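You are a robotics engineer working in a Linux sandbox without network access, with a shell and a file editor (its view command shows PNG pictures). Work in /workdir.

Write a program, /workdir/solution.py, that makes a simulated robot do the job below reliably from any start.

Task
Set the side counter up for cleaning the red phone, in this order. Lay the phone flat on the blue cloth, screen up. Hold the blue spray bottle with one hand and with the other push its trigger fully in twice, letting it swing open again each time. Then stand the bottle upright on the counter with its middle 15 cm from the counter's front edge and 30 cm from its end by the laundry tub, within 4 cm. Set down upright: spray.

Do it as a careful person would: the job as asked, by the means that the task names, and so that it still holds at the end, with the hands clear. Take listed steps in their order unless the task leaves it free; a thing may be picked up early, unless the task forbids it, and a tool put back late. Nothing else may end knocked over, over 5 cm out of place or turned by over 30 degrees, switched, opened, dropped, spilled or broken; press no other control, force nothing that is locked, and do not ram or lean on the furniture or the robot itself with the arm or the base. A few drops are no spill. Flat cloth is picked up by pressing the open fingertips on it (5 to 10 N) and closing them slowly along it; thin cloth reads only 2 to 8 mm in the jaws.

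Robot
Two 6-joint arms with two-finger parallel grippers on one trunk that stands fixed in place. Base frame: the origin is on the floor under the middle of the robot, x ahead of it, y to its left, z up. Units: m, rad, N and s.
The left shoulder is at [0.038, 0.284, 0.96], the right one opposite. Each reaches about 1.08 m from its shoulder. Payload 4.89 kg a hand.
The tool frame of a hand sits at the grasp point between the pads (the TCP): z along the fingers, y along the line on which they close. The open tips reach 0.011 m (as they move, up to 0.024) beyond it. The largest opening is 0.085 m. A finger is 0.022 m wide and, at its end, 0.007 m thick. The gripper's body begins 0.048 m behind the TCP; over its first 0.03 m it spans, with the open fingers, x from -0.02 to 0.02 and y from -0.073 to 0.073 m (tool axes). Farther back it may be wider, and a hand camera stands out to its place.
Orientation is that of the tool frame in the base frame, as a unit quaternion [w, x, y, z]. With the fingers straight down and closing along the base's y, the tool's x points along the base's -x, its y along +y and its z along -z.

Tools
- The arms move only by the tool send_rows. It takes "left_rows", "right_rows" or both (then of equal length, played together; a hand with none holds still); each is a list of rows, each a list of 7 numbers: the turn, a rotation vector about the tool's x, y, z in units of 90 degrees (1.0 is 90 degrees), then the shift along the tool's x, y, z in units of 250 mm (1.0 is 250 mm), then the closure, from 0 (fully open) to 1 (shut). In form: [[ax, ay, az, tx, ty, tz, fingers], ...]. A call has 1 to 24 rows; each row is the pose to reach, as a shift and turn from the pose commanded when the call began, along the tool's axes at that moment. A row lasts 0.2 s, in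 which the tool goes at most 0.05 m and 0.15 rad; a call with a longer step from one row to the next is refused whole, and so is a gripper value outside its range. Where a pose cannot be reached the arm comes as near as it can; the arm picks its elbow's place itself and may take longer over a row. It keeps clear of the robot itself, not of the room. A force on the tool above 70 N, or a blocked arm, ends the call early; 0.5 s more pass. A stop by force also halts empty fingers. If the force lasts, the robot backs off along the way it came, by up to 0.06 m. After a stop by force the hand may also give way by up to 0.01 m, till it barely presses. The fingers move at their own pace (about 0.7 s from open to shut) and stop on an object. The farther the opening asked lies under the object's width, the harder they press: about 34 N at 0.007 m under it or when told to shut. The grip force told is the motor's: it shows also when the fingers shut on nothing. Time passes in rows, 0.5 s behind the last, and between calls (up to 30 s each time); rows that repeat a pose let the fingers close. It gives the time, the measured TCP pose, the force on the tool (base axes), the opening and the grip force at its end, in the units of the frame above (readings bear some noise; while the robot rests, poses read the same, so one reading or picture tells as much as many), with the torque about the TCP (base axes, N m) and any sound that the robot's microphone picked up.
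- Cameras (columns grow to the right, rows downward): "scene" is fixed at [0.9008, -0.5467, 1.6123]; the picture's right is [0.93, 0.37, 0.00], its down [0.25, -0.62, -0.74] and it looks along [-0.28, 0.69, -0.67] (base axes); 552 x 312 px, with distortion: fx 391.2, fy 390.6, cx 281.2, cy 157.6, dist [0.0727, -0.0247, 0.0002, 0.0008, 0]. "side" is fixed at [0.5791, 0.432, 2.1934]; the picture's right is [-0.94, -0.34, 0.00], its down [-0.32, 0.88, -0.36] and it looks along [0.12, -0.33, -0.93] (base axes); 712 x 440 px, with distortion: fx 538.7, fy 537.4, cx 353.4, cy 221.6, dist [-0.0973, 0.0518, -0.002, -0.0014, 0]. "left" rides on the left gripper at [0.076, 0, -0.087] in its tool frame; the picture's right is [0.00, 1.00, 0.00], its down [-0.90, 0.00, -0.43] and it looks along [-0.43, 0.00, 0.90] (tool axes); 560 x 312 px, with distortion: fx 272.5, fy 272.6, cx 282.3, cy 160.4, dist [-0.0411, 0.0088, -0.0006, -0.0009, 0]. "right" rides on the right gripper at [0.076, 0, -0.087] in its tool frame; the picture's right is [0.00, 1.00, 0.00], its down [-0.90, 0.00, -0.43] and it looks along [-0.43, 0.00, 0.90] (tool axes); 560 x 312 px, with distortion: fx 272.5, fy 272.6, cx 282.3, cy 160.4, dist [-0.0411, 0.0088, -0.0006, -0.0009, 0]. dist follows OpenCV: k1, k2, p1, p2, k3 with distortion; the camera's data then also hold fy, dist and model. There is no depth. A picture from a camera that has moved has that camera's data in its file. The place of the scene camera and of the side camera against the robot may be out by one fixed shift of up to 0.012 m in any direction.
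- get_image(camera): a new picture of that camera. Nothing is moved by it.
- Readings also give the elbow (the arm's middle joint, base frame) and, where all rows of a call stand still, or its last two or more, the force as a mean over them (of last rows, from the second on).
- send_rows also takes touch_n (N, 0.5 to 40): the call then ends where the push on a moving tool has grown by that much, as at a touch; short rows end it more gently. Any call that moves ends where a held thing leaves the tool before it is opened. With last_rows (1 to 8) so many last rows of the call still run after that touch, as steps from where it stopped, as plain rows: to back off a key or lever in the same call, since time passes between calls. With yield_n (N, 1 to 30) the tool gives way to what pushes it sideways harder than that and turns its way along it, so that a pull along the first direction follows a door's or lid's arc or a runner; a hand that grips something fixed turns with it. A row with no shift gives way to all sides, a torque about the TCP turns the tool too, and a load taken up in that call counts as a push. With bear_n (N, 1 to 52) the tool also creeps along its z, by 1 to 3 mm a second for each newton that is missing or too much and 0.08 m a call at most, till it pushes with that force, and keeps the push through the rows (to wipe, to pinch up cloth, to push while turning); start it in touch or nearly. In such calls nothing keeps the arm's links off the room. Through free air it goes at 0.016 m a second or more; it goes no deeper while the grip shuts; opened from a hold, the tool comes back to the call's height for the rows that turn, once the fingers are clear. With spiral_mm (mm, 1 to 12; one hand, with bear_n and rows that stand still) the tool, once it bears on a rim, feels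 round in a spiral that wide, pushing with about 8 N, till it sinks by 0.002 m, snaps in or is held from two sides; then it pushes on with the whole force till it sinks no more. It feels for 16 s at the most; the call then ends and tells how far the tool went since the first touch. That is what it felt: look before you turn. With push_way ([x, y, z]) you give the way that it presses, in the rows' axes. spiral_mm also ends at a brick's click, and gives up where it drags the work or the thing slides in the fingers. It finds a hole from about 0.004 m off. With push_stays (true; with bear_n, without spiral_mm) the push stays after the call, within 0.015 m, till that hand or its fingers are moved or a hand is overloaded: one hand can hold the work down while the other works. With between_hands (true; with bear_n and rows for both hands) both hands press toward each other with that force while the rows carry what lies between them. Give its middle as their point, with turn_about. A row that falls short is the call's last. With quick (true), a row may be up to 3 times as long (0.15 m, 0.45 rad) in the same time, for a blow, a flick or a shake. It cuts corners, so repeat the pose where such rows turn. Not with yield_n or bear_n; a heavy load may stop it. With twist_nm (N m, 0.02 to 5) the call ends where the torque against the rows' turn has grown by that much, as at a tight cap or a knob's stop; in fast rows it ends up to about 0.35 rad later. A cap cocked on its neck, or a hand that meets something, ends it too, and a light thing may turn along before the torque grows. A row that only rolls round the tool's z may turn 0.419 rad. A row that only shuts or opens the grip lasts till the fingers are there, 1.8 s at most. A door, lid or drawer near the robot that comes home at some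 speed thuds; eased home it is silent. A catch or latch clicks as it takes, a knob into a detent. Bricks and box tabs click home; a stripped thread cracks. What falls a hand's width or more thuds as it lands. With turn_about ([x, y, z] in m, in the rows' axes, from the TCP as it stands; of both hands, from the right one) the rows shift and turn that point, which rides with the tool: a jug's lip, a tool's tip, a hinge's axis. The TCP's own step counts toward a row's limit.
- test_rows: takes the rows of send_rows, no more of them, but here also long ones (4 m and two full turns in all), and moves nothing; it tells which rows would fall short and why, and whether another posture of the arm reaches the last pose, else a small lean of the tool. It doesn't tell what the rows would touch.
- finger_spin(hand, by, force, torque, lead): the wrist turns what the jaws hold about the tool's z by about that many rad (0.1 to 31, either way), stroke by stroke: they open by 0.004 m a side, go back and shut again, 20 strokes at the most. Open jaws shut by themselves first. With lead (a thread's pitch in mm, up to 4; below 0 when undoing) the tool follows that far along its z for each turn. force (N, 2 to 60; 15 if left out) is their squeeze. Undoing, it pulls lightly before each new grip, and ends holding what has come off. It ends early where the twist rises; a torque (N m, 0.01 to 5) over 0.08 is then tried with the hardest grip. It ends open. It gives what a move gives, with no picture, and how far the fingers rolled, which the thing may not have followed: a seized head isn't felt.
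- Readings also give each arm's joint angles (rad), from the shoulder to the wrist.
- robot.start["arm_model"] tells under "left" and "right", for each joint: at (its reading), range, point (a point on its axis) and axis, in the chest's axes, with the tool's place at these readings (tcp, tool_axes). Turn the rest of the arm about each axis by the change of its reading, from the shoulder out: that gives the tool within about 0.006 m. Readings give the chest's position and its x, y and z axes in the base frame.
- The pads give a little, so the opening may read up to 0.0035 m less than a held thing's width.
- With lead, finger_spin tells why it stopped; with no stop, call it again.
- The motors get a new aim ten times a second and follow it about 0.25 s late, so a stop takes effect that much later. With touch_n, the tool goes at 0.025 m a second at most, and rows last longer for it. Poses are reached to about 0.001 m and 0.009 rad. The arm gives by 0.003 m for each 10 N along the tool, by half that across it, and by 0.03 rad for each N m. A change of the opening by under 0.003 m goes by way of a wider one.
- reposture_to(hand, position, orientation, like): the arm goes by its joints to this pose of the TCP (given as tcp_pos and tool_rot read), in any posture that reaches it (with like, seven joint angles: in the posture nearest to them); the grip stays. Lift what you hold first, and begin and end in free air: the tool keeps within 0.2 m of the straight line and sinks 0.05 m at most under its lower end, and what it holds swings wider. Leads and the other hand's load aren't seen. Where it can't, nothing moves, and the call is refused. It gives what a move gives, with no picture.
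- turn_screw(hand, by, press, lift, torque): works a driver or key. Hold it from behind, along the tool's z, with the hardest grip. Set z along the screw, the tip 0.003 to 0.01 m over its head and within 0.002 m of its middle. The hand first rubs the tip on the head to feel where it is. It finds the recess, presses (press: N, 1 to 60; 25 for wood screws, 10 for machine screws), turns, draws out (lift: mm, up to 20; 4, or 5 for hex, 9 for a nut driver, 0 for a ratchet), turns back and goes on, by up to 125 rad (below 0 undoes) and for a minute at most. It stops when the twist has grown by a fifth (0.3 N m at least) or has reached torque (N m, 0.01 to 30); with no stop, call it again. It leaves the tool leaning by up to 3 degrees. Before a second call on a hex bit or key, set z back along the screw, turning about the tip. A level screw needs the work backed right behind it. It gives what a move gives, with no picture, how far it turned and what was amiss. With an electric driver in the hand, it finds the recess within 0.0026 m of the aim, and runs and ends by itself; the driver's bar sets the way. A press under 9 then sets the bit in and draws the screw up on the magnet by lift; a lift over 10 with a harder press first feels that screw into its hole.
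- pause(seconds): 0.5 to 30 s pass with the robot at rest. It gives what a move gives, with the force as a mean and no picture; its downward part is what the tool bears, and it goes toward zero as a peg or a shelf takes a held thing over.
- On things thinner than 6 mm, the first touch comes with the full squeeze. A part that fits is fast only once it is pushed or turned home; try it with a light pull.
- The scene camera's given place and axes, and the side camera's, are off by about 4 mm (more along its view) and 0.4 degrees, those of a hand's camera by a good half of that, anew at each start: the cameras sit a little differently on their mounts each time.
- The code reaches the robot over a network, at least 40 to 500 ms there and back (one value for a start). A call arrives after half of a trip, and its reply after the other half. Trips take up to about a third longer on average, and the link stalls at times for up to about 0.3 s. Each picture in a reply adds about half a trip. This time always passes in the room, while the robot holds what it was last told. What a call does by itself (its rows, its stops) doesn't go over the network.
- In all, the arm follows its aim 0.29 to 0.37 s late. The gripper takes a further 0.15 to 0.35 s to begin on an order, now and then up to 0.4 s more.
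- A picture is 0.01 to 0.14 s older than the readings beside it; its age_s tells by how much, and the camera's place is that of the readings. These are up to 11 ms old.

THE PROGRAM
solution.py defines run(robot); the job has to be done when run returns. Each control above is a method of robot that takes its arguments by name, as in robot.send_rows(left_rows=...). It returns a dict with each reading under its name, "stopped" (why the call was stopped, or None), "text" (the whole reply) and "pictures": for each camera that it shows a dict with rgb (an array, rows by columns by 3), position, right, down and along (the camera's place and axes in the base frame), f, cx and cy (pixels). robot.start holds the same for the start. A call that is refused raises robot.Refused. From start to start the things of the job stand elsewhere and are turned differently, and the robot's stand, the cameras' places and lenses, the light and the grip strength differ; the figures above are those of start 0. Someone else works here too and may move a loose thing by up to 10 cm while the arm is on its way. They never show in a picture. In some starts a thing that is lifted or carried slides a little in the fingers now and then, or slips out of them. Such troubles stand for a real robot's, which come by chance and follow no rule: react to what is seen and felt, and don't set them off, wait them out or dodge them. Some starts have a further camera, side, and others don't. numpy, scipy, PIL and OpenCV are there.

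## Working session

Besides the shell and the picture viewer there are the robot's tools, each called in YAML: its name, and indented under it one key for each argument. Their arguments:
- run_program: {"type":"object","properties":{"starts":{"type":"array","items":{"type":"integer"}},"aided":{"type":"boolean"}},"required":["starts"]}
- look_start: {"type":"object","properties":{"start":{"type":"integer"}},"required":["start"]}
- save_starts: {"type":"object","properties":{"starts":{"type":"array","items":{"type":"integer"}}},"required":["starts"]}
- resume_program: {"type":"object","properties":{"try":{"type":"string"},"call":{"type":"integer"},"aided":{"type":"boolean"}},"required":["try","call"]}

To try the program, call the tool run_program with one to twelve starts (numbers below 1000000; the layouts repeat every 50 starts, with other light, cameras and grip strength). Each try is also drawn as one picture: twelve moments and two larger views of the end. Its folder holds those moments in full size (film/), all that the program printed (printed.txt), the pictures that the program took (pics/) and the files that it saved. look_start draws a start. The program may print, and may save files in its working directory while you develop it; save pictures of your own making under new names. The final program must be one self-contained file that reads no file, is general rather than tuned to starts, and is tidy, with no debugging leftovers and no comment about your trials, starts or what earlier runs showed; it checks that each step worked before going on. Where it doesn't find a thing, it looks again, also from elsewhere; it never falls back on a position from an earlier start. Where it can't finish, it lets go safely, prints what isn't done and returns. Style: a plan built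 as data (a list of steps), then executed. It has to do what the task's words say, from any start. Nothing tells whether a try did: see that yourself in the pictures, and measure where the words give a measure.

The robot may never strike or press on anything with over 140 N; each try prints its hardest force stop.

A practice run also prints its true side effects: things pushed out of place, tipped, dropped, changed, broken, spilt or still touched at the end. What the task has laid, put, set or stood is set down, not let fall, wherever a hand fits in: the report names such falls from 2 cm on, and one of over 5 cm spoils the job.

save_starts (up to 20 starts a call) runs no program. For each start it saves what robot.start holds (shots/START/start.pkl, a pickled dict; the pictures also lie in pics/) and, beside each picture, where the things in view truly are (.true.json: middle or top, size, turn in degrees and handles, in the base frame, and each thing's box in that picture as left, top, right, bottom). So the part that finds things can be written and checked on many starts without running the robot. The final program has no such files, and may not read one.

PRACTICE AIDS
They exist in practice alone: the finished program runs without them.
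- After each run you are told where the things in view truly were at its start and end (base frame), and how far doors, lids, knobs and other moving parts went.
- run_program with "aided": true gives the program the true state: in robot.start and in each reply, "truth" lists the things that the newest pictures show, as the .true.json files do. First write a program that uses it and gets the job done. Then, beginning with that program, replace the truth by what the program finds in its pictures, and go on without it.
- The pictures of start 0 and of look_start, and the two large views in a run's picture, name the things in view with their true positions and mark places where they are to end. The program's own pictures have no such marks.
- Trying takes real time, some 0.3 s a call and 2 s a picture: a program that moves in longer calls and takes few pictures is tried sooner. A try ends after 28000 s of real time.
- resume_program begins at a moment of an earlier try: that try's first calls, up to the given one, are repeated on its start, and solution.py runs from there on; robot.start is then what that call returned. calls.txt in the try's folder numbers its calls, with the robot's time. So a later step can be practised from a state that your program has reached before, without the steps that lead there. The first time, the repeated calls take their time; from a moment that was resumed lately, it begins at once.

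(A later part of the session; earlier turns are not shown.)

```bash
cd /workdir && ls -la . src dev runs && wc -l src/*.py dev/*.py && cat src/p1.py
```

```text
.:
total 72
drwxr-xr-x  8 agent agent  4096 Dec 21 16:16 .
drwxr-xr-x 22 root  root   4096 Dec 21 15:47 ..
drwxr-xr-x  3 agent agent  4096 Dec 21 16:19 dev
drwxr-xr-x  2 agent agent  4096 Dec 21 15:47 pics
drwxr-xr-x  4 agent agent  4096 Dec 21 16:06 runs
drwxr-xr-x 22 agent agent  4096 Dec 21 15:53 shots
-rw-r--r--  1 agent agent 40833 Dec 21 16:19 solution.py
drwxr-xr-x  2 agent agent  4096 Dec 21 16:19 src
drwxr-xr-x  3 agent agent  4096 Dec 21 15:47 start0

dev:
total 3832
drwxr-xr-x 3 agent agent    4096 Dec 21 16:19 .
drwxr-xr-x 8 agent agent    4096 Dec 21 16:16 ..
-rw-r--r-- 1 agent agent    7478 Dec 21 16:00 base.py
-rw-r--r-- 1 agent agent     907 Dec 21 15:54 crop.py
-rw-r--r-- 1 agent agent     867 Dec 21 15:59 dry.py
-rw-r--r-- 1 agent agent    5719 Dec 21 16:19 fake.py
-rw-r--r-- 1 agent agent     591 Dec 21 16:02 logmont.py
-rw-r--r-- 1 agent agent 2623881 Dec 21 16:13 m1.png
-rw-r--r-- 1 agent agent 1208383 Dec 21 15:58 m2.png
-rw-r--r-- 1 agent agent     549 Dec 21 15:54 mont.py
drwxr-xr-x 2 agent agent    4096 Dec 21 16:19 old
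-rw-r--r-- 1 agent agent    3199 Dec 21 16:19 p2_truth.py
-rw-r--r-- 1 agent agent     494 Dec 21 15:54 summ.py
-rw-r--r-- 1 agent agent     684 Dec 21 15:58 t1.py
-rw-r--r-- 1 agent agent    1011 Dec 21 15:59 t2.py
-rw-r--r-- 1 agent agent     904 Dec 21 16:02 t3.py
-rw-r--r-- 1 agent agent     802 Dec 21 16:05 t4.py
-rw-r--r-- 1 agent agent    1206 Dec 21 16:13 t5.py
-rw-r--r-- 1 agent agent    1099 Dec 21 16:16 t6.py
-rw-r--r-- 1 agent agent    1460 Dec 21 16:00 x1.py
-rw-r--r-- 1 agent agent    2698 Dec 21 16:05 x2.py

runs:
total 16
drwxr-xr-x 4 agent agent 4096 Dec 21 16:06 .
drwxr-xr-x 8 agent agent 4096 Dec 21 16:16 ..
drwxr-xr-x 4 agent agent 4096 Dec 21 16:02 002_start0
drwxr-xr-x 4 agent agent 4096 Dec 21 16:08 003_start0

src:
total 48
drwxr-xr-x 2 agent agent  4096 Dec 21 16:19 .
drwxr-xr-x 8 agent agent  4096 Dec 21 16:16 ..
-rw-r--r-- 1 agent agent 19357 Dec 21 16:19 p1.py
-rw-r--r-- 1 agent agent 18277 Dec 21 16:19 p3.py
  421 src/p1.py
  413 src/p3.py
  127 dev/base.py
   22 dev/crop.py
   16 dev/dry.py
   83 dev/fake.py
   12 dev/logmont.py
   14 dev/mont.py
   63 dev/p2_truth.py
    9 dev/summ.py
   13 dev/t1.py
   17 dev/t2.py
   16 dev/t3.py
   11 dev/t4.py
   22 dev/t5.py
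   19 dev/t6.py
   24 dev/x1.py
   41 dev/x2.py
 1343 total
"""Set the side counter up for cleaning the phone.

The job is the list PLAN at the end of this file.  Lengths are in m, angles in rad, forces in N.
A pose is a 4 x 4 matrix in the base frame; a place is (x, y, z, yaw) of a thing that stands level.
"""
from collections import namedtuple
from itertools import product

import cv2
import numpy as np
from scipy.optimize import minimize
from scipy.sparse.csgraph import dijkstra
from scipy.spatial.transform import Rotation

HANDS = ("left", "right")
OTHER = {"left": "right", "right": "left"}
SIDE = {"left": 1, "right": -1}
UP = np.array([0.0, 0.0, 1.0])
deg = np.radians

# What the task asks for.
STROKES = 2
FROM_FRONT, FROM_END, GOAL_TOLERANCE = 0.15, 0.30, 0.04

# The things.  Phone: x along it.  Bottle: x toward the nozzle, origin under the neck.
PHONE_SIZE = np.array([0.153, 0.073, 0.008])
CLOTH_WIDTH, CLOTH_THICK = 0.138, 0.002
BOTTLE_MIDDLE = 0.005
NECK_HEIGHT, NECK_WIDTH = 0.147, 0.026
COLLAR_HEIGHT, COLLAR_WIDTH = 0.171, 0.033
TRIGGER_PIVOT = np.array([0.0365, 0.0, 0.203])
TRIGGER_KNEE = np.array([0.047, 0.0, 0.171])
TRIGGER_SWING = deg(20)

# The gripper, and its camera in the tool frame.
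FULL_OPEN = 0.085
EYE_AT, EYE_WAY = np.array([0.076, 0.0, -0.087]), np.array([-0.43, 0.0, 0.90])

# Space to keep out of, as (low, high) corners from the counter's front corner by the tub.
KEEP_OUT = [
    ((-0.01, -1.12, -1.0), (0.6, 0.7, 0.0)),      # counter and tub
    ((0.417, -0.595, 0.0), (0.6, -0.19, 0.302)),  # parts cabinet
    ((0.32, -1.07, 0.0), (0.6, -0.69, 0.135)),    # bins
    ((0.04, -0.155, 0.0), (0.42, 0.04, 0.15)),    # the strip where the clear jug stands
    ((0.0, -1.12, 0.0), (0.32, -0.88, 0.02)),     # small tools at the far end
    ((0.6, -2.0, -1.0), (1.0, 2.0, 2.0)),         # wall
]


class Setback(Exception):
    """A step did not go as planned; the executor makes all safe and tries again."""


# ---------------------------------------------------------------- geometry

def unit(v):
    return np.asarray(v, float) / np.linalg.norm(v, axis=-1, keepdims=True)


def dot(a, b):
    return np.sum(a * b, axis=-1)


def wrap(angle):
    return (angle + np.pi) % (2 * np.pi) - np.pi


def heading(angle):
    return np.stack([np.cos(angle), np.sin(angle), np.zeros_like(angle, float)], -1)


def pose(axes, origin):
    out = np.zeros(np.broadcast_shapes(np.shape(axes)[:-2], np.shape(origin)[:-1]) + (4, 4))
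    out[..., :3, :3], out[..., :3, 3], out[..., 3, 3] = axes, origin, 1
    return out


def frame(z, x, origin):
    """The pose with this z axis whose x axis comes nearest to x."""
    z = unit(z)
    x = unit(x - z * dot(x, z)[..., None])
    return pose(np.stack([x, np.cross(z, x), z], -1), origin)


def placed(place):
    place = np.asarray(place, float)
    x = heading(place[..., 3])
    return frame(np.broadcast_to(UP, x.shape), x, place[..., :3])


def place_of(at):
    return np.append(at[:3, 3], np.arctan2(at[1, 0], at[0, 0]))


def aimed(head, pitch, point):
    """A tool pose that points along a heading, pitched down, and closes on a level line."""
    way = heading(head)
    return frame(way * np.cos(pitch) - UP * np.sin(pitch), -way * np.sin(pitch) - UP * np.cos(pitch), point)


def shifted(at, shift):
    return pose(at[..., :3, :3], at[..., :3, 3] + shift)


def backed(at, distance):
    return shifted(at, -distance * at[..., :3, 2])


def moved(at, points):
    return points @ np.swapaxes(at[..., :3, :3], -1, -2) + at[..., None, :3, 3]


def turn_between(a, b):
    return Rotation.from_matrix(a[:3, :3].T @ b[:3, :3]).as_rotvec()


def straight(a, b, step):
    """Poses from a (left out) to b, at most step apart and turning in proportion."""
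    turn, shift = turn_between(a, b), b[:3, 3] - a[:3, 3]
    count = int(max(np.linalg.norm(shift), np.linalg.norm(turn) / 4) / step) + 1
    part = np.arange(1, count + 1)[:, None] / count
    return pose(a[:3, :3] @ Rotation.from_rotvec(turn * part).as_matrix(), a[:3, 3] + shift * part)


def box(at, low, high):
    low, high = np.array(low), np.array(high)
    return np.linalg.inv(at @ pose(np.eye(3), (low + high) / 2)), (high - low) / 2


def outside(points, block):
    """How far points lie outside a box (below 0: inside)."""
    over = np.abs(points @ block[0][:3, :3].T + block[0][:3, 3]) - block[1]
    return np.linalg.norm(np.maximum(over, 0), axis=-1) + np.minimum(over.max(-1), 0)


def beads(a, b, radius, count):
    """Balls (x, y, z, radius) strung from a to b."""
    a, b = np.asarray(a, float)[..., None, :], np.asarray(b, float)[..., None, :]
    centres = a + (b - a) * np.linspace(0, 1, count)[:, None]
    return np.concatenate([centres, np.full(centres.shape[:-1] + (1,), radius)], -1)


def balls_moved(at, balls):
    centres = moved(at, balls[:, :3])
    return np.concatenate([centres, np.broadcast_to(balls[:, 3:], centres.shape[:-1] + (1,))], -1)


def balls_apart(a, b):
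    square = dot(a[..., :3], a[..., :3])[..., None] + dot(b[..., :3], b[..., :3])[..., None, :] \
        - 2 * a[..., :3] @ np.swapaxes(b[..., :3], -1, -2)
    return (np.sqrt(np.abs(square)) - a[..., 3:] - b[..., None, :, 3]).min((-2, -1))


# ---------------------------------------------------------------- shapes

def tip_reach(opening):
    """How far the fingertips stand beyond the TCP: they swing forward as they close."""
    link, pivot = 0.0572, 0.005
    forward = lambda width: np.sqrt(link ** 2 - (width / 2 - pivot) ** 2)
    return 0.011 + forward(opening) - forward(FULL_OPEN)


PALM_BALLS = np.vstack([beads((0, 0, -0.25), (0, 0, -0.1), 0.043, 6),
                        beads((0, -0.04, -0.072), (0, 0.04, -0.072), 0.028, 3),
                        beads((-0.04, 0, -0.112), (-0.04, 0, -0.093), 0.028, 2),
                        [(0.078, 0, -0.1, 0.026)]])


def finger_balls(opening):
    y, tip = opening / 2, tip_reach(opening)
    return np.array([(0, side * (y + out), tip - back, radius) for side in (1, -1)
                     for out, back, radius in ((0.003, 0.009, 0.012), (0.004, 0.026, 0.013), (0.008, 0.05, 0.021))])


def band(low, high):
    """A convex part between two oval rings, each given as (z, half length, half width)."""
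    angle = np.linspace(0, 2 * np.pi, 24, endpoint=False)
    return np.vstack([heading(angle) * (length, width, 0) + z * UP for z, length, width in (low, high)])


def slab(outline, width):
    """A convex part: an outline of (x, z) points drawn out along y."""
    return np.array([(x, y, z) for x, z in outline for y in (-width / 2, width / 2)])


def bottle_parts(swing=0.0):
    """The bottle as convex parts, (colour, corners), with its trigger pushed in by an angle."""
    body = [(0.0, 0.038, 0.024), (0.006, 0.04, 0.026), (0.066, 0.04, 0.026), (0.08, 0.0395, 0.0255),
            (0.095, 0.034, 0.0235), (0.12, 0.021, 0.017), (0.137, 0.013, 0.013), (0.162, 0.013, 0.013)]
    trigger = [slab([(0.033, 0.2), (0.04, 0.2), (0.047, 0.171), (0.04, 0.171)], 0.013),
               slab([(0.04, 0.171), (0.047, 0.171), (0.0435, 0.155), (0.038, 0.155)], 0.013)]
    hinge = Rotation.from_rotvec([0, swing, 0])
    return [("label" if high[0] < 0.07 else "blue", band(low, high)) for low, high in zip(body, body[1:])] + [
        ("orange", band((0.162, 0.0165, 0.0165), (0.182, 0.0165, 0.0165))),
        ("orange", band((0.182, 0.0105, 0.0105), (0.194, 0.0105, 0.0105))),
        ("white", slab([(-0.041, 0.183), (-0.035, 0.181), (-0.018, 0.192), (-0.018, 0.221), (-0.031, 0.218)], 0.024)),
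        ("white", slab([(-0.018, 0.192), (0.012, 0.194), (0.044, 0.202), (0.044, 0.224), (-0.018, 0.221)], 0.024)),
        ("orange", slab([(0.044, 0.206), (0.058, 0.206), (0.058, 0.221), (0.044, 0.221)], 0.015)),
    ] + [("orange", hinge.apply(part - TRIGGER_PIVOT) + TRIGGER_PIVOT) for part in trigger]


Grip = namedtuple("Grip", "pose opening width cost")   # pose: of the tool, in the thing's frame
Shape = namedtuple("Shape", "balls blocks")            # as a load, and as something in the way

SHAPES = {
    "phone": Shape(np.vstack([beads((-0.06, y, 0.004), (0.06, y, 0.004), 0.022, 5) for y in (-0.02, 0.02)]),
                   [((-0.08, -0.04, 0), (0.08, 0.04, 0.045))]),
    "bottle": Shape(np.vstack([beads((x, 0, 0.025), (x, 0, 0.085), 0.027, 3) for x in (-0.015, 0.015)]
                              + [beads((0, 0, 0.12), (0, 0, 0.17), 0.022, 3), [(0.042, 0, 0.167, 0.013)],
                                 beads((-0.028, 0, 0.205), (0.046, 0, 0.21), 0.018, 4)]),
                    [((-0.04, -0.026, 0), (0.04, 0.026, 0.11)), ((-0.026, -0.02, 0.11), (0.026, 0.02, 0.16)),
                     ((-0.041, -0.017, 0.153), (0.059, 0.017, 0.225))]),
}


def phone_grips():
    """Across the phone's width, leaning along its length, the lowest finger corner just off the counter."""
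    grips = []
    for head, lean in product((0, np.pi), deg(np.arange(-48, 49, 6))):
        tips = heading(head) * 0.014 * np.sin(lean) + UP * (0.001 + 0.011 * abs(np.sin(lean)))
        grips.append(Grip(backed(aimed(head, np.pi / 2 - lean, tips), tip_reach(PHONE_SIZE[1])),
                          FULL_OPEN, PHONE_SIZE[1], 2.5 * lean ** 2))
    return grips


def collar_grips():
    """Round the bottle's collar from behind or above: the trigger stays free and its push goes into the pads."""
    return [Grip(backed(aimed(0.0, pitch, COLLAR_HEIGHT * UP), 0.013), opening, COLLAR_WIDTH,
                 0.5 * (pitch - deg(30)) ** 2 + 0.5 * (opening < FULL_OPEN))
            for pitch in deg(np.arange(20, 101, 10)) for opening in (FULL_OPEN, 0.056)]


def neck_grips():
    """Round the bottle's neck, from every side on which the fingers pass its head and trigger."""
    ways = [(head, pitch) for head in (-60, -45, -30, -15, 0, 15, 30, 45, 60, 180) for pitch in (12, 18)]
    ways += [(-70, 12), (70, 12)]
    return [Grip(backed(aimed(deg(head), deg(pitch), NECK_HEIGHT * UP), 0.012), opening, NECK_WIDTH,
                 0.5 * (abs(head) == 70) + 0.5 * (opening < FULL_OPEN))
            for head, pitch in ways for opening in (FULL_OPEN, 0.05)]


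# ---------------------------------------------------------------- arms and routes

class Arm:
    """Closed-form kinematics of one arm, elbow up; the right arm is worked out as a mirrored left one."""

    def __init__(self, start, hand):
        model = start["arm_model"][hand]
        self.mirror = np.array([1.0, SIDE[hand], 1.0])
        self.chest = np.array(start["chest position"])
        points, tcp = np.array(model["point"]) * self.mirror, np.array(model["tcp"]) * self.mirror
        axes = np.array(model["axis"]) * self.mirror * SIDE[hand]
        across, wrist = unit(axes[1]), unit(axes[5])
        length = lambda v, axis: np.linalg.norm(v - axis * (v @ axis))
        self.root = points[0]
        self.upper, self.fore = length(points[3] - points[1], across), length(points[4] - points[3], across)
        self.inset = (points[0] - points[5]) @ across
        self.link, self.hand = (tcp - points[5]) @ wrist, length(tcp - points[5], wrist)
        self.low, self.high = np.delete(model["range"], 2, axis=0).T + [[0.05], [-0.05]]
        self.low[[2, 4]], self.high[4] = 0.2, np.pi - 0.2

    def joints(self, at):
        """Joint angles for tool poses; NaN out of reach, near a limit or near a singular posture."""
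        axes = at[..., :3, :3] * np.outer(self.mirror, self.mirror)
        x, z = axes[..., 0], axes[..., 2]
        wrist = (at[..., :3, 3] - self.chest) * self.mirror - self.root - self.hand * z
        with np.errstate(invalid="ignore", divide="ignore"):
            swing = np.arctan2(wrist[..., 1], wrist[..., 0]) \
                + np.arcsin(self.inset / np.hypot(wrist[..., 0], wrist[..., 1]))
            ahead, across = heading(swing), heading(swing + np.pi / 2)
            bend = np.arccos(-dot(z, across))
            link = unit(np.cross(z, across))
            end = wrist - self.link * link
            out, up = dot(end, ahead), end[..., 2]
            elbow = np.arccos((out ** 2 + up ** 2 - self.upper ** 2 - self.fore ** 2) / (2 * self.upper * self.fore))
            lift = np.arctan2(out, up) - np.arctan2(self.fore * np.sin(elbow), self.upper + self.fore * np.cos(elbow))
            pitch = (lift + elbow - np.arctan2(-link[..., 2], dot(link, ahead)) - self.low[3]) % (2 * np.pi)
            roll = np.arctan2(dot(x, np.cross(z, link)), -dot(x, link))
        q = np.stack([-swing, lift, elbow, pitch + self.low[3], bend, roll], -1)
        return np.where(((q > self.low) & (q < self.high)).all(-1, keepdims=True), q, np.nan)

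    def shape(self, q):
        """The tool's pose and balls along the arm (upper arm first) for joint angles."""
        ahead, across = heading(-q[..., 0]), heading(np.pi / 2 - q[..., 0])
        lean = lambda angle: np.sin(angle)[..., None] * ahead + np.cos(angle)[..., None] * UP
        elbow = self.root + self.upper * lean(q[..., 1])
        end = elbow + self.fore * lean(q[..., 1] + q[..., 2])
        pitch = q[..., 1] + q[..., 2] - q[..., 3]
        link, inner = lean(pitch + np.pi / 2), end - self.inset * across
        z = -np.sin(q[..., 4:5]) * lean(pitch) - np.cos(q[..., 4:5]) * across
        x = np.sin(q[..., 5:]) * np.cross(z, link) - np.cos(q[..., 5:]) * link
        tcp = inner + self.link * link + self.hand * z
        balls = np.concatenate([beads(self.root - 0.138 * across, elbow - 0.138 * across, 0.06, 6),
                                beads(elbow, end, 0.05, 8), beads(end + 0.015 * across, inner, 0.047, 4),
                                beads(inner - 0.015 * link, inner + self.link * link, 0.045, 3)], -2)
        balls[..., :3] = balls[..., :3] * self.mirror + self.chest
        return frame(z * self.mirror, x * self.mirror, tcp * self.mirror + self.chest), balls

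    def balls(self, q, opening):
        tool, links = self.shape(q)
        return np.concatenate([links, balls_moved(tool, np.vstack([PALM_BALLS, finger_balls(opening)]))], -2)


class Space:
    """The room one arm has: among boxes (the counter first), the other arm and its own links."""

    def __init__(self, arm, blocks, other, opening, load=None):
        self.arm, self.blocks, self.other, self.opening, self.load = arm, blocks, other, opening, load

    def gap(self, q, touching=False):
        """The least clearance at each posture; with touching, fingers and load may meet the counter."""
        q = np.asarray(q)
        out, good = np.full(q.shape[:-1], -1.0), np.isfinite(q).all(-1)
        body = self.arm.balls(q[good], self.opening)
        solid = body.shape[-2] - 6 * touching
        every = body if self.load is None else np.concatenate(
            [body, balls_moved(self.arm.shape(q[good])[0], self.load)], -2)
        gaps = [(outside(balls[..., :3], block) - balls[..., 3]).min(-1)
                for block, balls in zip(self.blocks, [body[:, :solid]] + [every] * len(self.blocks))]
        gaps.append(3 * balls_apart(body[:, :17], body[:, 26:]))
        if self.other is not None:
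            gaps.append(balls_apart(every, self.other))
        out[good] = np.min(gaps, axis=0)
        return out

    def cost(self, at, touching=False):
        """How awkward and tight tool poses are; infinite where they cannot be taken."""
        q = self.arm.joints(at)
        gap = self.gap(q, touching)
        return np.where(gap > 0.002, strain(q) + 2 * short_of(gap, 0.04), np.inf)


def short_of(value, enough):
    return (np.maximum(enough - value, 0) / enough) ** 2


def strain(q):
    return 2 * short_of(q[..., 2], 0.9) + 3 * short_of(np.sin(q[..., 4]), 0.65) \
        + short_of(np.pi - np.abs(q[..., 5]), 0.7)


def route(start, goal, stops, weights, judge, turning=()):
    """The cheapest way by straight legs over some of the stops, as close-set points, or None.

    judge gives each point's extra cost, infinite where it is barred; turning lists the angles that wrap.
    """
    def step(a, b):
        out = b - a
        out[..., turning] = wrap(out[..., turning])
        return out

    def leg(a, b):
        count = int(np.linalg.norm(step(a, b) * weights) / 0.008) + 2
        return a + step(a, b) * np.linspace(0, 1, count)[:, None]

    turning = list(turning)
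    length = lambda a, b: np.linalg.norm(step(a, b) * weights, axis=-1)
    extra = judge(stops, False)
    worth = length(start, stops) + length(stops, goal) + 0.1 * extra
    order = np.argsort(worth)[:np.isfinite(worth).sum()]
    nodes = np.vstack([start, goal, stops[order[:20]], stops[order[20:][::max(len(order) // 40, 1)]]])
    costs = length(nodes[:, None], nodes[None]) + 0.02
    known = np.zeros(costs.shape, bool)
    for _ in range(500):
        total, before = dijkstra(costs, indices=0, return_predecessors=True)
        if not np.isfinite(total[1]):
            return None
        path = [1]
        while path[0]:
            path.insert(0, before[path[0]])
        legs = list(zip(path, path[1:]))
        if all(known[pair] for pair in legs):
            return np.vstack([leg(nodes[a], nodes[b])[1:] for a, b in legs])
        for a, b in legs:
            if not known[a, b]:
                costs[a, b] = costs[b, a] = costs[a, b] * (1 + judge(leg(nodes[a], nodes[b]), True).mean())
                known[a, b] = known[b, a] = True
    return None


def free_route(space, start, goal):
    """Tool poses for an empty hand's way between two postures, or None."""
    random = np.random.default_rng(0)
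    stops = start + (goal - start) * random.random((400, 1)) \
        + random.normal(size=(400, 6)) * random.uniform(0.1, 0.6, (400, 1))
    stops = np.clip(stops, space.arm.low + 0.1, space.arm.high - 0.1)
    least = min(0.02, space.gap([start, goal]).min() - 0.003)

    def judge(q, _):
        gap = space.gap(q)
        ahead = space.arm.shape(q)[0][:, 0, 3] > 0.3
        return np.where((gap > least) & ahead, 4 * short_of(gap, 0.08), np.inf)

    way = route(start, goal, stops, np.array([0.7, 0.7, 0.5, 0.25, 0.25, 0.1]), judge)
    return None if way is None else space.arm.shape(way)[0]


def carry_route(space, grip, start, goal, counter):
    """Tool poses that take a held thing, level and low over the counter, from place to place, or None."""
    random = np.random.default_rng(0)
    stops = start + (goal - start) * random.random((600, 1))
    stops[:, :2] += random.normal(size=(600, 2)) * random.uniform(0.02, 0.15, (600, 1))
    stops[:, 2] += random.choice([0, 0, 0.02, 0.04], 600)
    stops[:, 3] = start[3] + wrap(goal[3] - start[3]) * random.random(600) \
        + random.normal(size=600) * random.choice([0.3, 0.8, 2.0], 600)
    ends = np.array([start, goal])
    inward = lambda places: moved(np.linalg.inv(counter), places[:, :3])[:, 0]
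    least = min(0.012, space.gap(space.arm.joints(placed(ends) @ grip), True).min() - 0.003)
    brink = min(0.04, inward(ends).min() - 0.003)

    def judge(places, in_a_row):
        q = space.arm.joints(placed(places) @ grip)
        gap = space.gap(q, True)
        smooth = not in_a_row or np.abs(np.diff(q, axis=0)).max() < 0.4
        extra = 5 * short_of(gap, 0.04) + 0.5 * strain(q) + 3 * short_of(inward(places), 0.1) \
            + 15 * np.maximum(places[:, 2] - ends[:, 2].max(), 0)
        return np.where((gap > least) & (inward(places) > brink) & smooth, extra, np.inf)

    way = route(start, goal, stops, np.array([1, 1, 1, 0.15]), judge, turning=[3])
    return None if way is None else placed(way) @ grip
```

```bash
cd /workdir && cat src/p3.py
```

```text
# ---------------------------------------------------------------- moving

class Body:
    """The robot's readings and its elementary moves."""

    def __init__(self, robot):
        self.robot, self.now = robot, dict(robot.start)
        self.arms = {hand: Arm(robot.start, hand) for hand in HANDS}
        self.closure = {hand: 0.0 for hand in HANDS}

    def call(self, name, **arguments):
        try:
            reply = getattr(self.robot, name)(**arguments)
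        except self.robot.Refused as refusal:
            raise Setback(f"{name} was refused: {refusal}")
        self.now.update(reply)
        return reply

    def tool(self, hand):
        w, x, y, z = self.now[hand + "_tool_rot"]
        return pose(Rotation.from_quat([x, y, z, w]).as_matrix(), self.now[hand + "_tcp_pos"])

    def joints(self, hand):
        return np.delete(self.now[hand + "_joint angles"], 2)

    def width(self, hand):
        return self.now[hand + "_grip_width"]

    def balls(self, hand):
        return self.arms[hand].balls(self.joints(hand), self.width(hand))

    def force(self, hand, seconds=0.5):
        return np.array(self.call("pause", seconds=seconds)[hand + "_wrist_force"])

    def send(self, hand, poses, **guards):
        """Play poses as rows; gives the reason for an early stop, if any."""
        for first in range(0, len(poses), 24):
            steps = np.linalg.inv(self.tool(hand)) @ np.asarray(poses[first:first + 24])
            turns = Rotation.from_matrix(steps[:, :3, :3]).as_rotvec() / (np.pi / 2)
            rows = np.column_stack([turns, steps[:, :3, 3] / 0.25, np.full(len(steps), self.closure[hand])])
            stopped = self.call("send_rows", **{hand + "_rows": rows.tolist()}, **guards)["stopped"]
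            if stopped:
                return stopped
        return None

    def follow(self, hand, poses, step):
        """Go along close-set poses, about step a row."""
        rows, last = [], self.tool(hand)
        for here, ahead in zip(poses, poses[1:]):
            if np.linalg.norm(ahead[:3, 3] - last[:3, 3]) > step \
                    or np.linalg.norm(turn_between(last, ahead)) > min(5 * step, 0.14):
                rows.append(here)
                last = here
        stopped = self.send(hand, rows + [poses[-1]])
        if stopped:
            raise Setback(stopped)

    def slide(self, hand, to, step=0.015):
        """Go straight to a pose, and close in on it if the arm has not quite got there."""
        self.follow(hand, straight(self.tool(hand), to, step / 4), step)
        if np.linalg.norm(self.tool(hand)[:3, 3] - to[:3, 3]) > 0.0015:
            self.follow(hand, straight(self.tool(hand), to, 0.001), 0.003)

    def feel(self, hand, to, newtons):
        """Creep toward a pose until something pushes back; tells whether it did."""
        return bool(self.send(hand, straight(self.tool(hand), to, 0.002), touch_n=newtons))

    def fingers(self, hand, opening):
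        self.closure[hand] = float(1 - opening / FULL_OPEN)
        self.call("send_rows", **{hand + "_rows": [[0, 0, 0, 0, 0, 0, self.closure[hand]]]})


def looking(eye, target):
    """The tool pose that puts its camera at eye, looking at target, upside down as on a hand pointing down."""
    eye = np.array(eye)
    return frame(target - eye, np.array([-1.0, 0, -0.5]), eye) \
        @ np.linalg.inv(frame(EYE_WAY, np.array([1.0, 0, 0]), EYE_AT))


# ---------------------------------------------------------------- the job

# Where the left hand's camera looks from and to (mirrored for the right); at the first a hand waits.
VIEWPOINTS = [((0.40, 0.40, 1.42), (0.85, 0.12, 0.9)), ((0.52, 0.20, 1.42), (0.88, 0.08, 0.9)),
              ((0.48, 0.32, 1.36), (0.72, 0.30, 0.9))]
LOOKS_FROM = {"phone": (0.08, 0.025), "bottle": (0.12, 0.05, 0.0)}   # distances back from the grip
LIFT = 0.03
ALL_YAWS = deg(np.arange(-180, 180, 15))

Hold = namedtuple("Hold", "hand name grip")


class Job:
    def __init__(self, robot):
        self.body = Body(robot)
        self.eyes = Eyes(self.body)
        self.counter = None    # pose of its front corner by the tub, x into the counter
        self.places = {}
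        self.held = None
        self.strokes = 0

    # ---- room to move

    def space(self, hand, opening, without=None, load=None, other=None):
        """The room for one arm, with the other one as it stands unless its balls are given."""
        if self.counter is None:
            blocks = [box(np.eye(4), (0.6, -2, 0), (2, 2, 1.0))]
        else:
            blocks = [box(self.counter, *corners) for corners in KEEP_OUT]
        for name, shape in SHAPES.items():
            if name in self.places and name != without:
                blocks += [box(placed(self.places[name]), *corners) for corners in shape.blocks]
        other = self.body.balls(OTHER[hand]) if other is None else other
        return Space(self.body.arms[hand], blocks, other, opening, load)

    def viewpoint(self, hand, index):
        return looking(*np.array(VIEWPOINTS[index]) * (1, SIDE[hand], 1))

    def waiting(self, hand):
        arm = self.body.arms[hand]
        return arm.balls(arm.joints(self.viewpoint(hand, 0)), FULL_OPEN)

    def travel(self, hand, to):
        """Take an empty hand to a pose, clear of everything."""
        here = self.body.tool(hand)
        if np.linalg.norm(here[:3, 3] - to[:3, 3]) < 0.005 and np.linalg.norm(turn_between(here, to)) < 0.02:
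            return
        goal = self.body.arms[hand].joints(to)
        space = self.space(hand, self.body.width(hand))
        way = free_route(space, self.body.joints(hand), goal) if np.isfinite(goal).all() else None
        if way is None:
            raise Setback(f"no clear way for the {hand} hand")
        self.body.follow(hand, way, 0.04)

    def retire(self, hand):
        self.travel(hand, self.viewpoint(hand, 0))
        if self.body.closure[hand]:
            self.body.fingers(hand, FULL_OPEN)

    def on_counter(self, inward, along, yaws):
        """Places on the counter, so far from its front edge and from its end by the tub."""
        spots = [(self.counter @ (x, -y, 0, 1))[:3] for x, y in product(inward, along)]
        return np.array([(*spot, place_of(self.counter)[3] + yaw) for spot, yaw in product(spots, yaws)])

    # ---- choosing grips and ways

    def plan_carry(self, hand, name, grip, start, ends, with_way=True):
        """The best of the ends (places, extra costs) to carry a thing to: (cost, place, way), or None."""
        places, extra = ends
        other = self.waiting(OTHER[hand])
        loaded = self.space(hand, grip.width, name, balls_moved(np.linalg.inv(grip.pose), SHAPES[name].balls), other)
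        empty = self.space(hand, grip.opening, name, other=other)
        down = placed(places) @ grip.pose
        costs = extra + loaded.cost(down, True) + np.linalg.norm(places[:, :2] - start[:2], axis=1) \
            + 0.2 * np.abs(wrap(places[:, 3] - start[3]))
        some = np.isfinite(costs)
        costs[some] += 0.3 * (empty.cost(down[some], True) + loaded.cost(shifted(down[some], LIFT * UP), True)
                              + empty.cost(backed(down[some], LOOKS_FROM[name][0])))
        raised = np.append(LIFT * UP, 0)
        for index in np.argsort(costs)[:np.isfinite(costs).sum()][:16:3]:
            way = carry_route(loaded, grip.pose, start + raised, places[index] + raised, self.counter) \
                if with_way else ()
            if way is not None:
                return costs[index], places[index], way
        return None

    def pick_cost(self, hand, name, grip, places):
        space = self.space(hand, grip.opening, name, other=self.waiting(OTHER[hand]))
        at = placed(places) @ grip.pose
        return grip.cost + space.cost(at, True) + 0.3 * (space.cost(shifted(at, LIFT * UP), True)
                                                         + space.cost(backed(at, LOOKS_FROM[name][0])))

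    def choose(self, name, grips, legs, limit=np.inf):
        """The best hand and grip to take a thing with and carry it to each of the legs' ends, or None."""
        def total(hand, grip, with_way):
            start = self.places[name]
            cost = float(self.pick_cost(hand, name, grip, start))
            for ends in legs:
                plan = self.plan_carry(hand, name, grip, start, ends(hand), with_way) if cost < limit else None
                if plan is None:
                    return np.inf
                cost, start = cost + plan[0], plan[1]
            return cost

        options = sorted(((total(hand, grip, False), hand, grip) for hand, grip in product(HANDS, grips)),
                         key=lambda option: option[0])
        for cost, hand, grip in options[:8]:
            if cost < limit and total(hand, grip, True) < limit:
                return Hold(hand, name, grip)
        return None

    # ---- handling

    def survey(self):
        """Find the counter and the things, from more viewpoints while something is missing."""
        self.eyes.survey(self)

    def take(self, hold):
        """Go in for a thing, looking at it on the way, grip it and lift it."""
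        hand, name, grip = hold
        body = self.body
        self.retire(OTHER[hand])
        target = lambda: placed(self.places[name]) @ grip.pose
        self.travel(hand, backed(target(), LOOKS_FROM[name][0]))
        if grip.opening < FULL_OPEN:
            body.fingers(hand, grip.opening)
        self.engaged = hand, name
        for back in LOOKS_FROM[name]:
            body.slide(hand, backed(target(), back))
            self.look_again(name, hand)
        if name == "phone":
            self.straddle_phone(hand, target())
        else:
            body.slide(hand, target())
        unloaded = body.force(hand)
        body.fingers(hand, 0)
        self.held, self.unloaded = Hold(hand, name, grip._replace(
            pose=np.linalg.inv(placed(self.places[name])) @ body.tool(hand))), unloaded
        self.check_held(weight=False)
        body.slide(hand, shifted(body.tool(hand), LIFT * UP), 0.008)
        self.check_held()

    def look_again(self, name, hand):
        """Fit a thing's place to a close picture; it is a setback if the thing is no longer there."""
        place = self.eyes.refit(name, self.places[name], hand)
        if place is None:
            raise Setback(f"the {name} is not where it was")
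        self.places[name] = place

    def straddle_phone(self, hand, grip_at):
        """Feel for the counter beside the phone, then draw back so that the closing tips just clear it."""
        body = self.body
        swing = tip_reach(PHONE_SIZE[1]) - tip_reach(FULL_OPEN)
        body.slide(hand, backed(grip_at, 0.01), 0.008)
        if not body.feel(hand, backed(grip_at, -swing - 0.012), 3):
            raise Setback("the counter was not felt beside the phone")
        touch = body.tool(hand)
        tips = moved(touch, np.array([(x, 0, tip_reach(FULL_OPEN)) for x in (-0.011, 0.011)]))
        print("TOUCH", tips[:, 2].min(), touch[2, 2], body.now[hand + "_wrist_force"])
        body.slide(hand, backed(touch, swing + 0.001), 0.003)

    def check_held(self, weight=True):
        hand, name, grip = self.held
        load = (self.unloaded - self.body.force(hand))[2]
        print("HELD", name, self.body.width(hand), round(load, 2), self.body.now[hand + "_gripper_force"])
        self.eyes.note(hand)
        if abs(self.body.width(hand) - grip.width) > 0.005:
            raise Setback(f"the {name} is not properly between the fingers")

    def carry(self, ends):
        hand, name, grip = self.held
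        start = place_of(self.body.tool(hand) @ np.linalg.inv(grip.pose)) - np.append(LIFT * UP, 0)
        plan = self.plan_carry(hand, name, grip, start, ends(hand))
        if plan is None:
            raise Setback(f"no clear way to carry the {name}")
        try:
            self.body.follow(hand, plan[2], 0.016)
        finally:
            self.places[name] = place_of(self.body.tool(hand) @ np.linalg.inv(grip.pose))
        self.check_held()

    def set_down(self):
        """Lower what is held until the counter bears it, let go and draw back."""
        hand, name, grip = self.held
        body = self.body
        place = place_of(body.tool(hand) @ np.linalg.inv(grip.pose))
        place[2] = self.counter[2, 3]
        down = placed(place) @ grip.pose
        felt = body.feel(hand, shifted(down, -0.008 * UP), 5)
        print("DOWN", felt, body.tool(hand)[2, 3] - down[2, 3], body.now[hand + "_wrist_force"])
        self.eyes.note(hand)
        body.fingers(hand, grip.opening)
        self.held, self.places[name] = None, place
        self.disengage()

    def disengage(self):
        hand, name = self.engaged
        self.body.slide(hand, backed(self.body.tool(hand), LOOKS_FROM[name][0]))
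        self.engaged = None
        self.eyes.note(hand)

    def shift(self, hold, ends):
        self.take(hold)
        self.carry(ends)
        self.set_down()
        self.look_again(hold.name, hold.hand)

    # ---- where things go

    def cloth_ends(self, _):
        yaws = ALL_YAWS + self.places["cloth"][3]
        places = np.array([(*self.places["cloth"][:2], self.counter[2, 3] + CLOTH_THICK, yaw) for yaw in yaws])
        return places, np.zeros(len(places))

    def pump_ends(self, hand):
        """Over the middle of the counter, the nozzle pointing ahead and across toward the other hand."""
        yaws = -SIDE[hand] * deg(np.arange(25, 76, 10))
        places = self.on_counter((0.12, 0.16, 0.2), (0.38, 0.42, 0.46), yaws)
        costs = np.array([self.plan_push(OTHER[hand], placed(place + np.append(LIFT * UP, 0)), False)[0]
                          for place in places])
        return places, costs

    def goal_ends(self, _):
        places = self.on_counter([FROM_FRONT], [FROM_END], ALL_YAWS)
        places[:, :3] -= BOTTLE_MIDDLE * heading(places[:, 3])
        return places, np.zeros(len(places))

    def regrip_ends(self):
        """Places from which the bottle is easily taken by its collar."""
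        places = self.on_counter((0.12, 0.17, 0.22), (0.38, 0.44), ALL_YAWS)
        costs = np.min([self.pick_cost(hand, "bottle", grip, places)
                        + 0.4 * np.abs(wrap(places[:, 3] + SIDE[hand] * deg(50)))
                        for hand in HANDS for grip in collar_grips()[:10:2]], axis=0)
        return lambda _: (places, costs)

    # ---- the trigger

    def plan_push(self, hand, bottle, holder_in_place=True):
        """The best pose for shut fingers to lie against the trigger: (cost, pose in the bottle's frame)."""
        other = None if holder_in_place else np.zeros((1, 4))
        space = self.space(hand, 0.0, "bottle", other=other)
        options = []
        for pitch in deg([20, 28, 36]):
            top = TRIGGER_KNEE + (0.0105, 0, -0.011 / np.cos(pitch))
            at = backed(aimed(np.pi + SIDE[hand] * deg(75), pitch, top), 0.01)
            options.append(at)
        ats = bottle @ np.array(options)
        costs = space.cost(shifted(ats, -0.012 * bottle[:3, 0])) + space.cost(shifted(backed(ats, 0.1), 0.02 * bottle[:3, 0]))
        return costs.min() / 2, options[costs.argmin()]

    # ---- the steps

    def lay_phone(self):
        hold = self.choose("phone", phone_grips(), [self.cloth_ends])
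        if hold is None:
            raise Setback("no way to bring the phone to the cloth")
        self.shift(hold, self.cloth_ends)
        self.retire(hold.hand)

    def hold_bottle(self):
        legs = [self.pump_ends, self.goal_ends]
        hold = self.choose("bottle", collar_grips(), legs, limit=8)
        if hold is None:
            ends = self.regrip_ends()
            first = self.choose("bottle", neck_grips() + collar_grips(), [ends])
            if first is None:
                raise Setback("no way to take the bottle")
            self.shift(first, ends)
            hold = self.choose("bottle", collar_grips(), legs)
            if hold is None:
                raise Setback("no way to take the bottle by its collar")
        self.take(hold)
        self.carry(self.pump_ends)

    def pump(self):
        body, holder = self.body, self.held.hand
        hand = OTHER[holder]
        bottle = body.tool(holder) @ np.linalg.inv(self.held.grip.pose)
        cost, touch = self.plan_push(hand, bottle)
        if not np.isfinite(cost):
            raise Setback("no way to reach the trigger")
        before = lambda gap: shifted(bottle @ touch, gap * bottle[:3, 0])
        body.fingers(hand, 0)
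        self.travel(hand, backed(before(0.02), 0.1))
        bottle, _ = self.eyes.held_bottle(bottle, hand)
        body.slide(hand, before(0.02))
        bottle, _ = self.eyes.held_bottle(bottle, hand)
        free = body.force(hand)
        while self.strokes < STROKES:
            body.slide(hand, before(0.002), 0.004)
            for _ in range(14):
                body.send(hand, [shifted(body.tool(hand), -0.003 * bottle[:3, 0])])
                push = (body.force(hand) - free) @ bottle[:3, 0]
                print("PUSH", round(push, 1), ((body.tool(hand) - body.tool(holder))[:3, 3] @ bottle[:3, 0]).round(4))
                self.eyes.held_bottle(bottle, hand)
                if push > 19:
                    break
            self.strokes += 1
            body.slide(hand, before(0.02), 0.005)
            bottle, _ = self.eyes.held_bottle(bottle, hand)
        body.slide(hand, backed(before(0.02), 0.1))
        self.retire(hand)

    def stand_bottle(self):
        self.carry(self.goal_ends)
        hand = self.held.hand
        self.set_down()
        self.retire(hand)
        self.eyes.survey(self)


PLAN = [
    ("find the counter and the things", Job.survey),
    ("lay the phone on the cloth", Job.lay_phone),
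    ("hold the bottle", Job.hold_bottle),
    ("push the trigger twice", Job.pump),
    ("stand the bottle in its place", Job.stand_bottle),
]


def run(robot):
    job = Job(robot)
    try:
        for title, step in PLAN:
            print("STEP", title, job.body.now["t"])
            step(job)
    except Setback as setback:
        print("SETBACK", setback)
        for _ in range(2):
            job.eyes.look(job.eyes.cameras)
            job.body.call("pause", seconds=1)
    finally:
        job.eyes.save()
```

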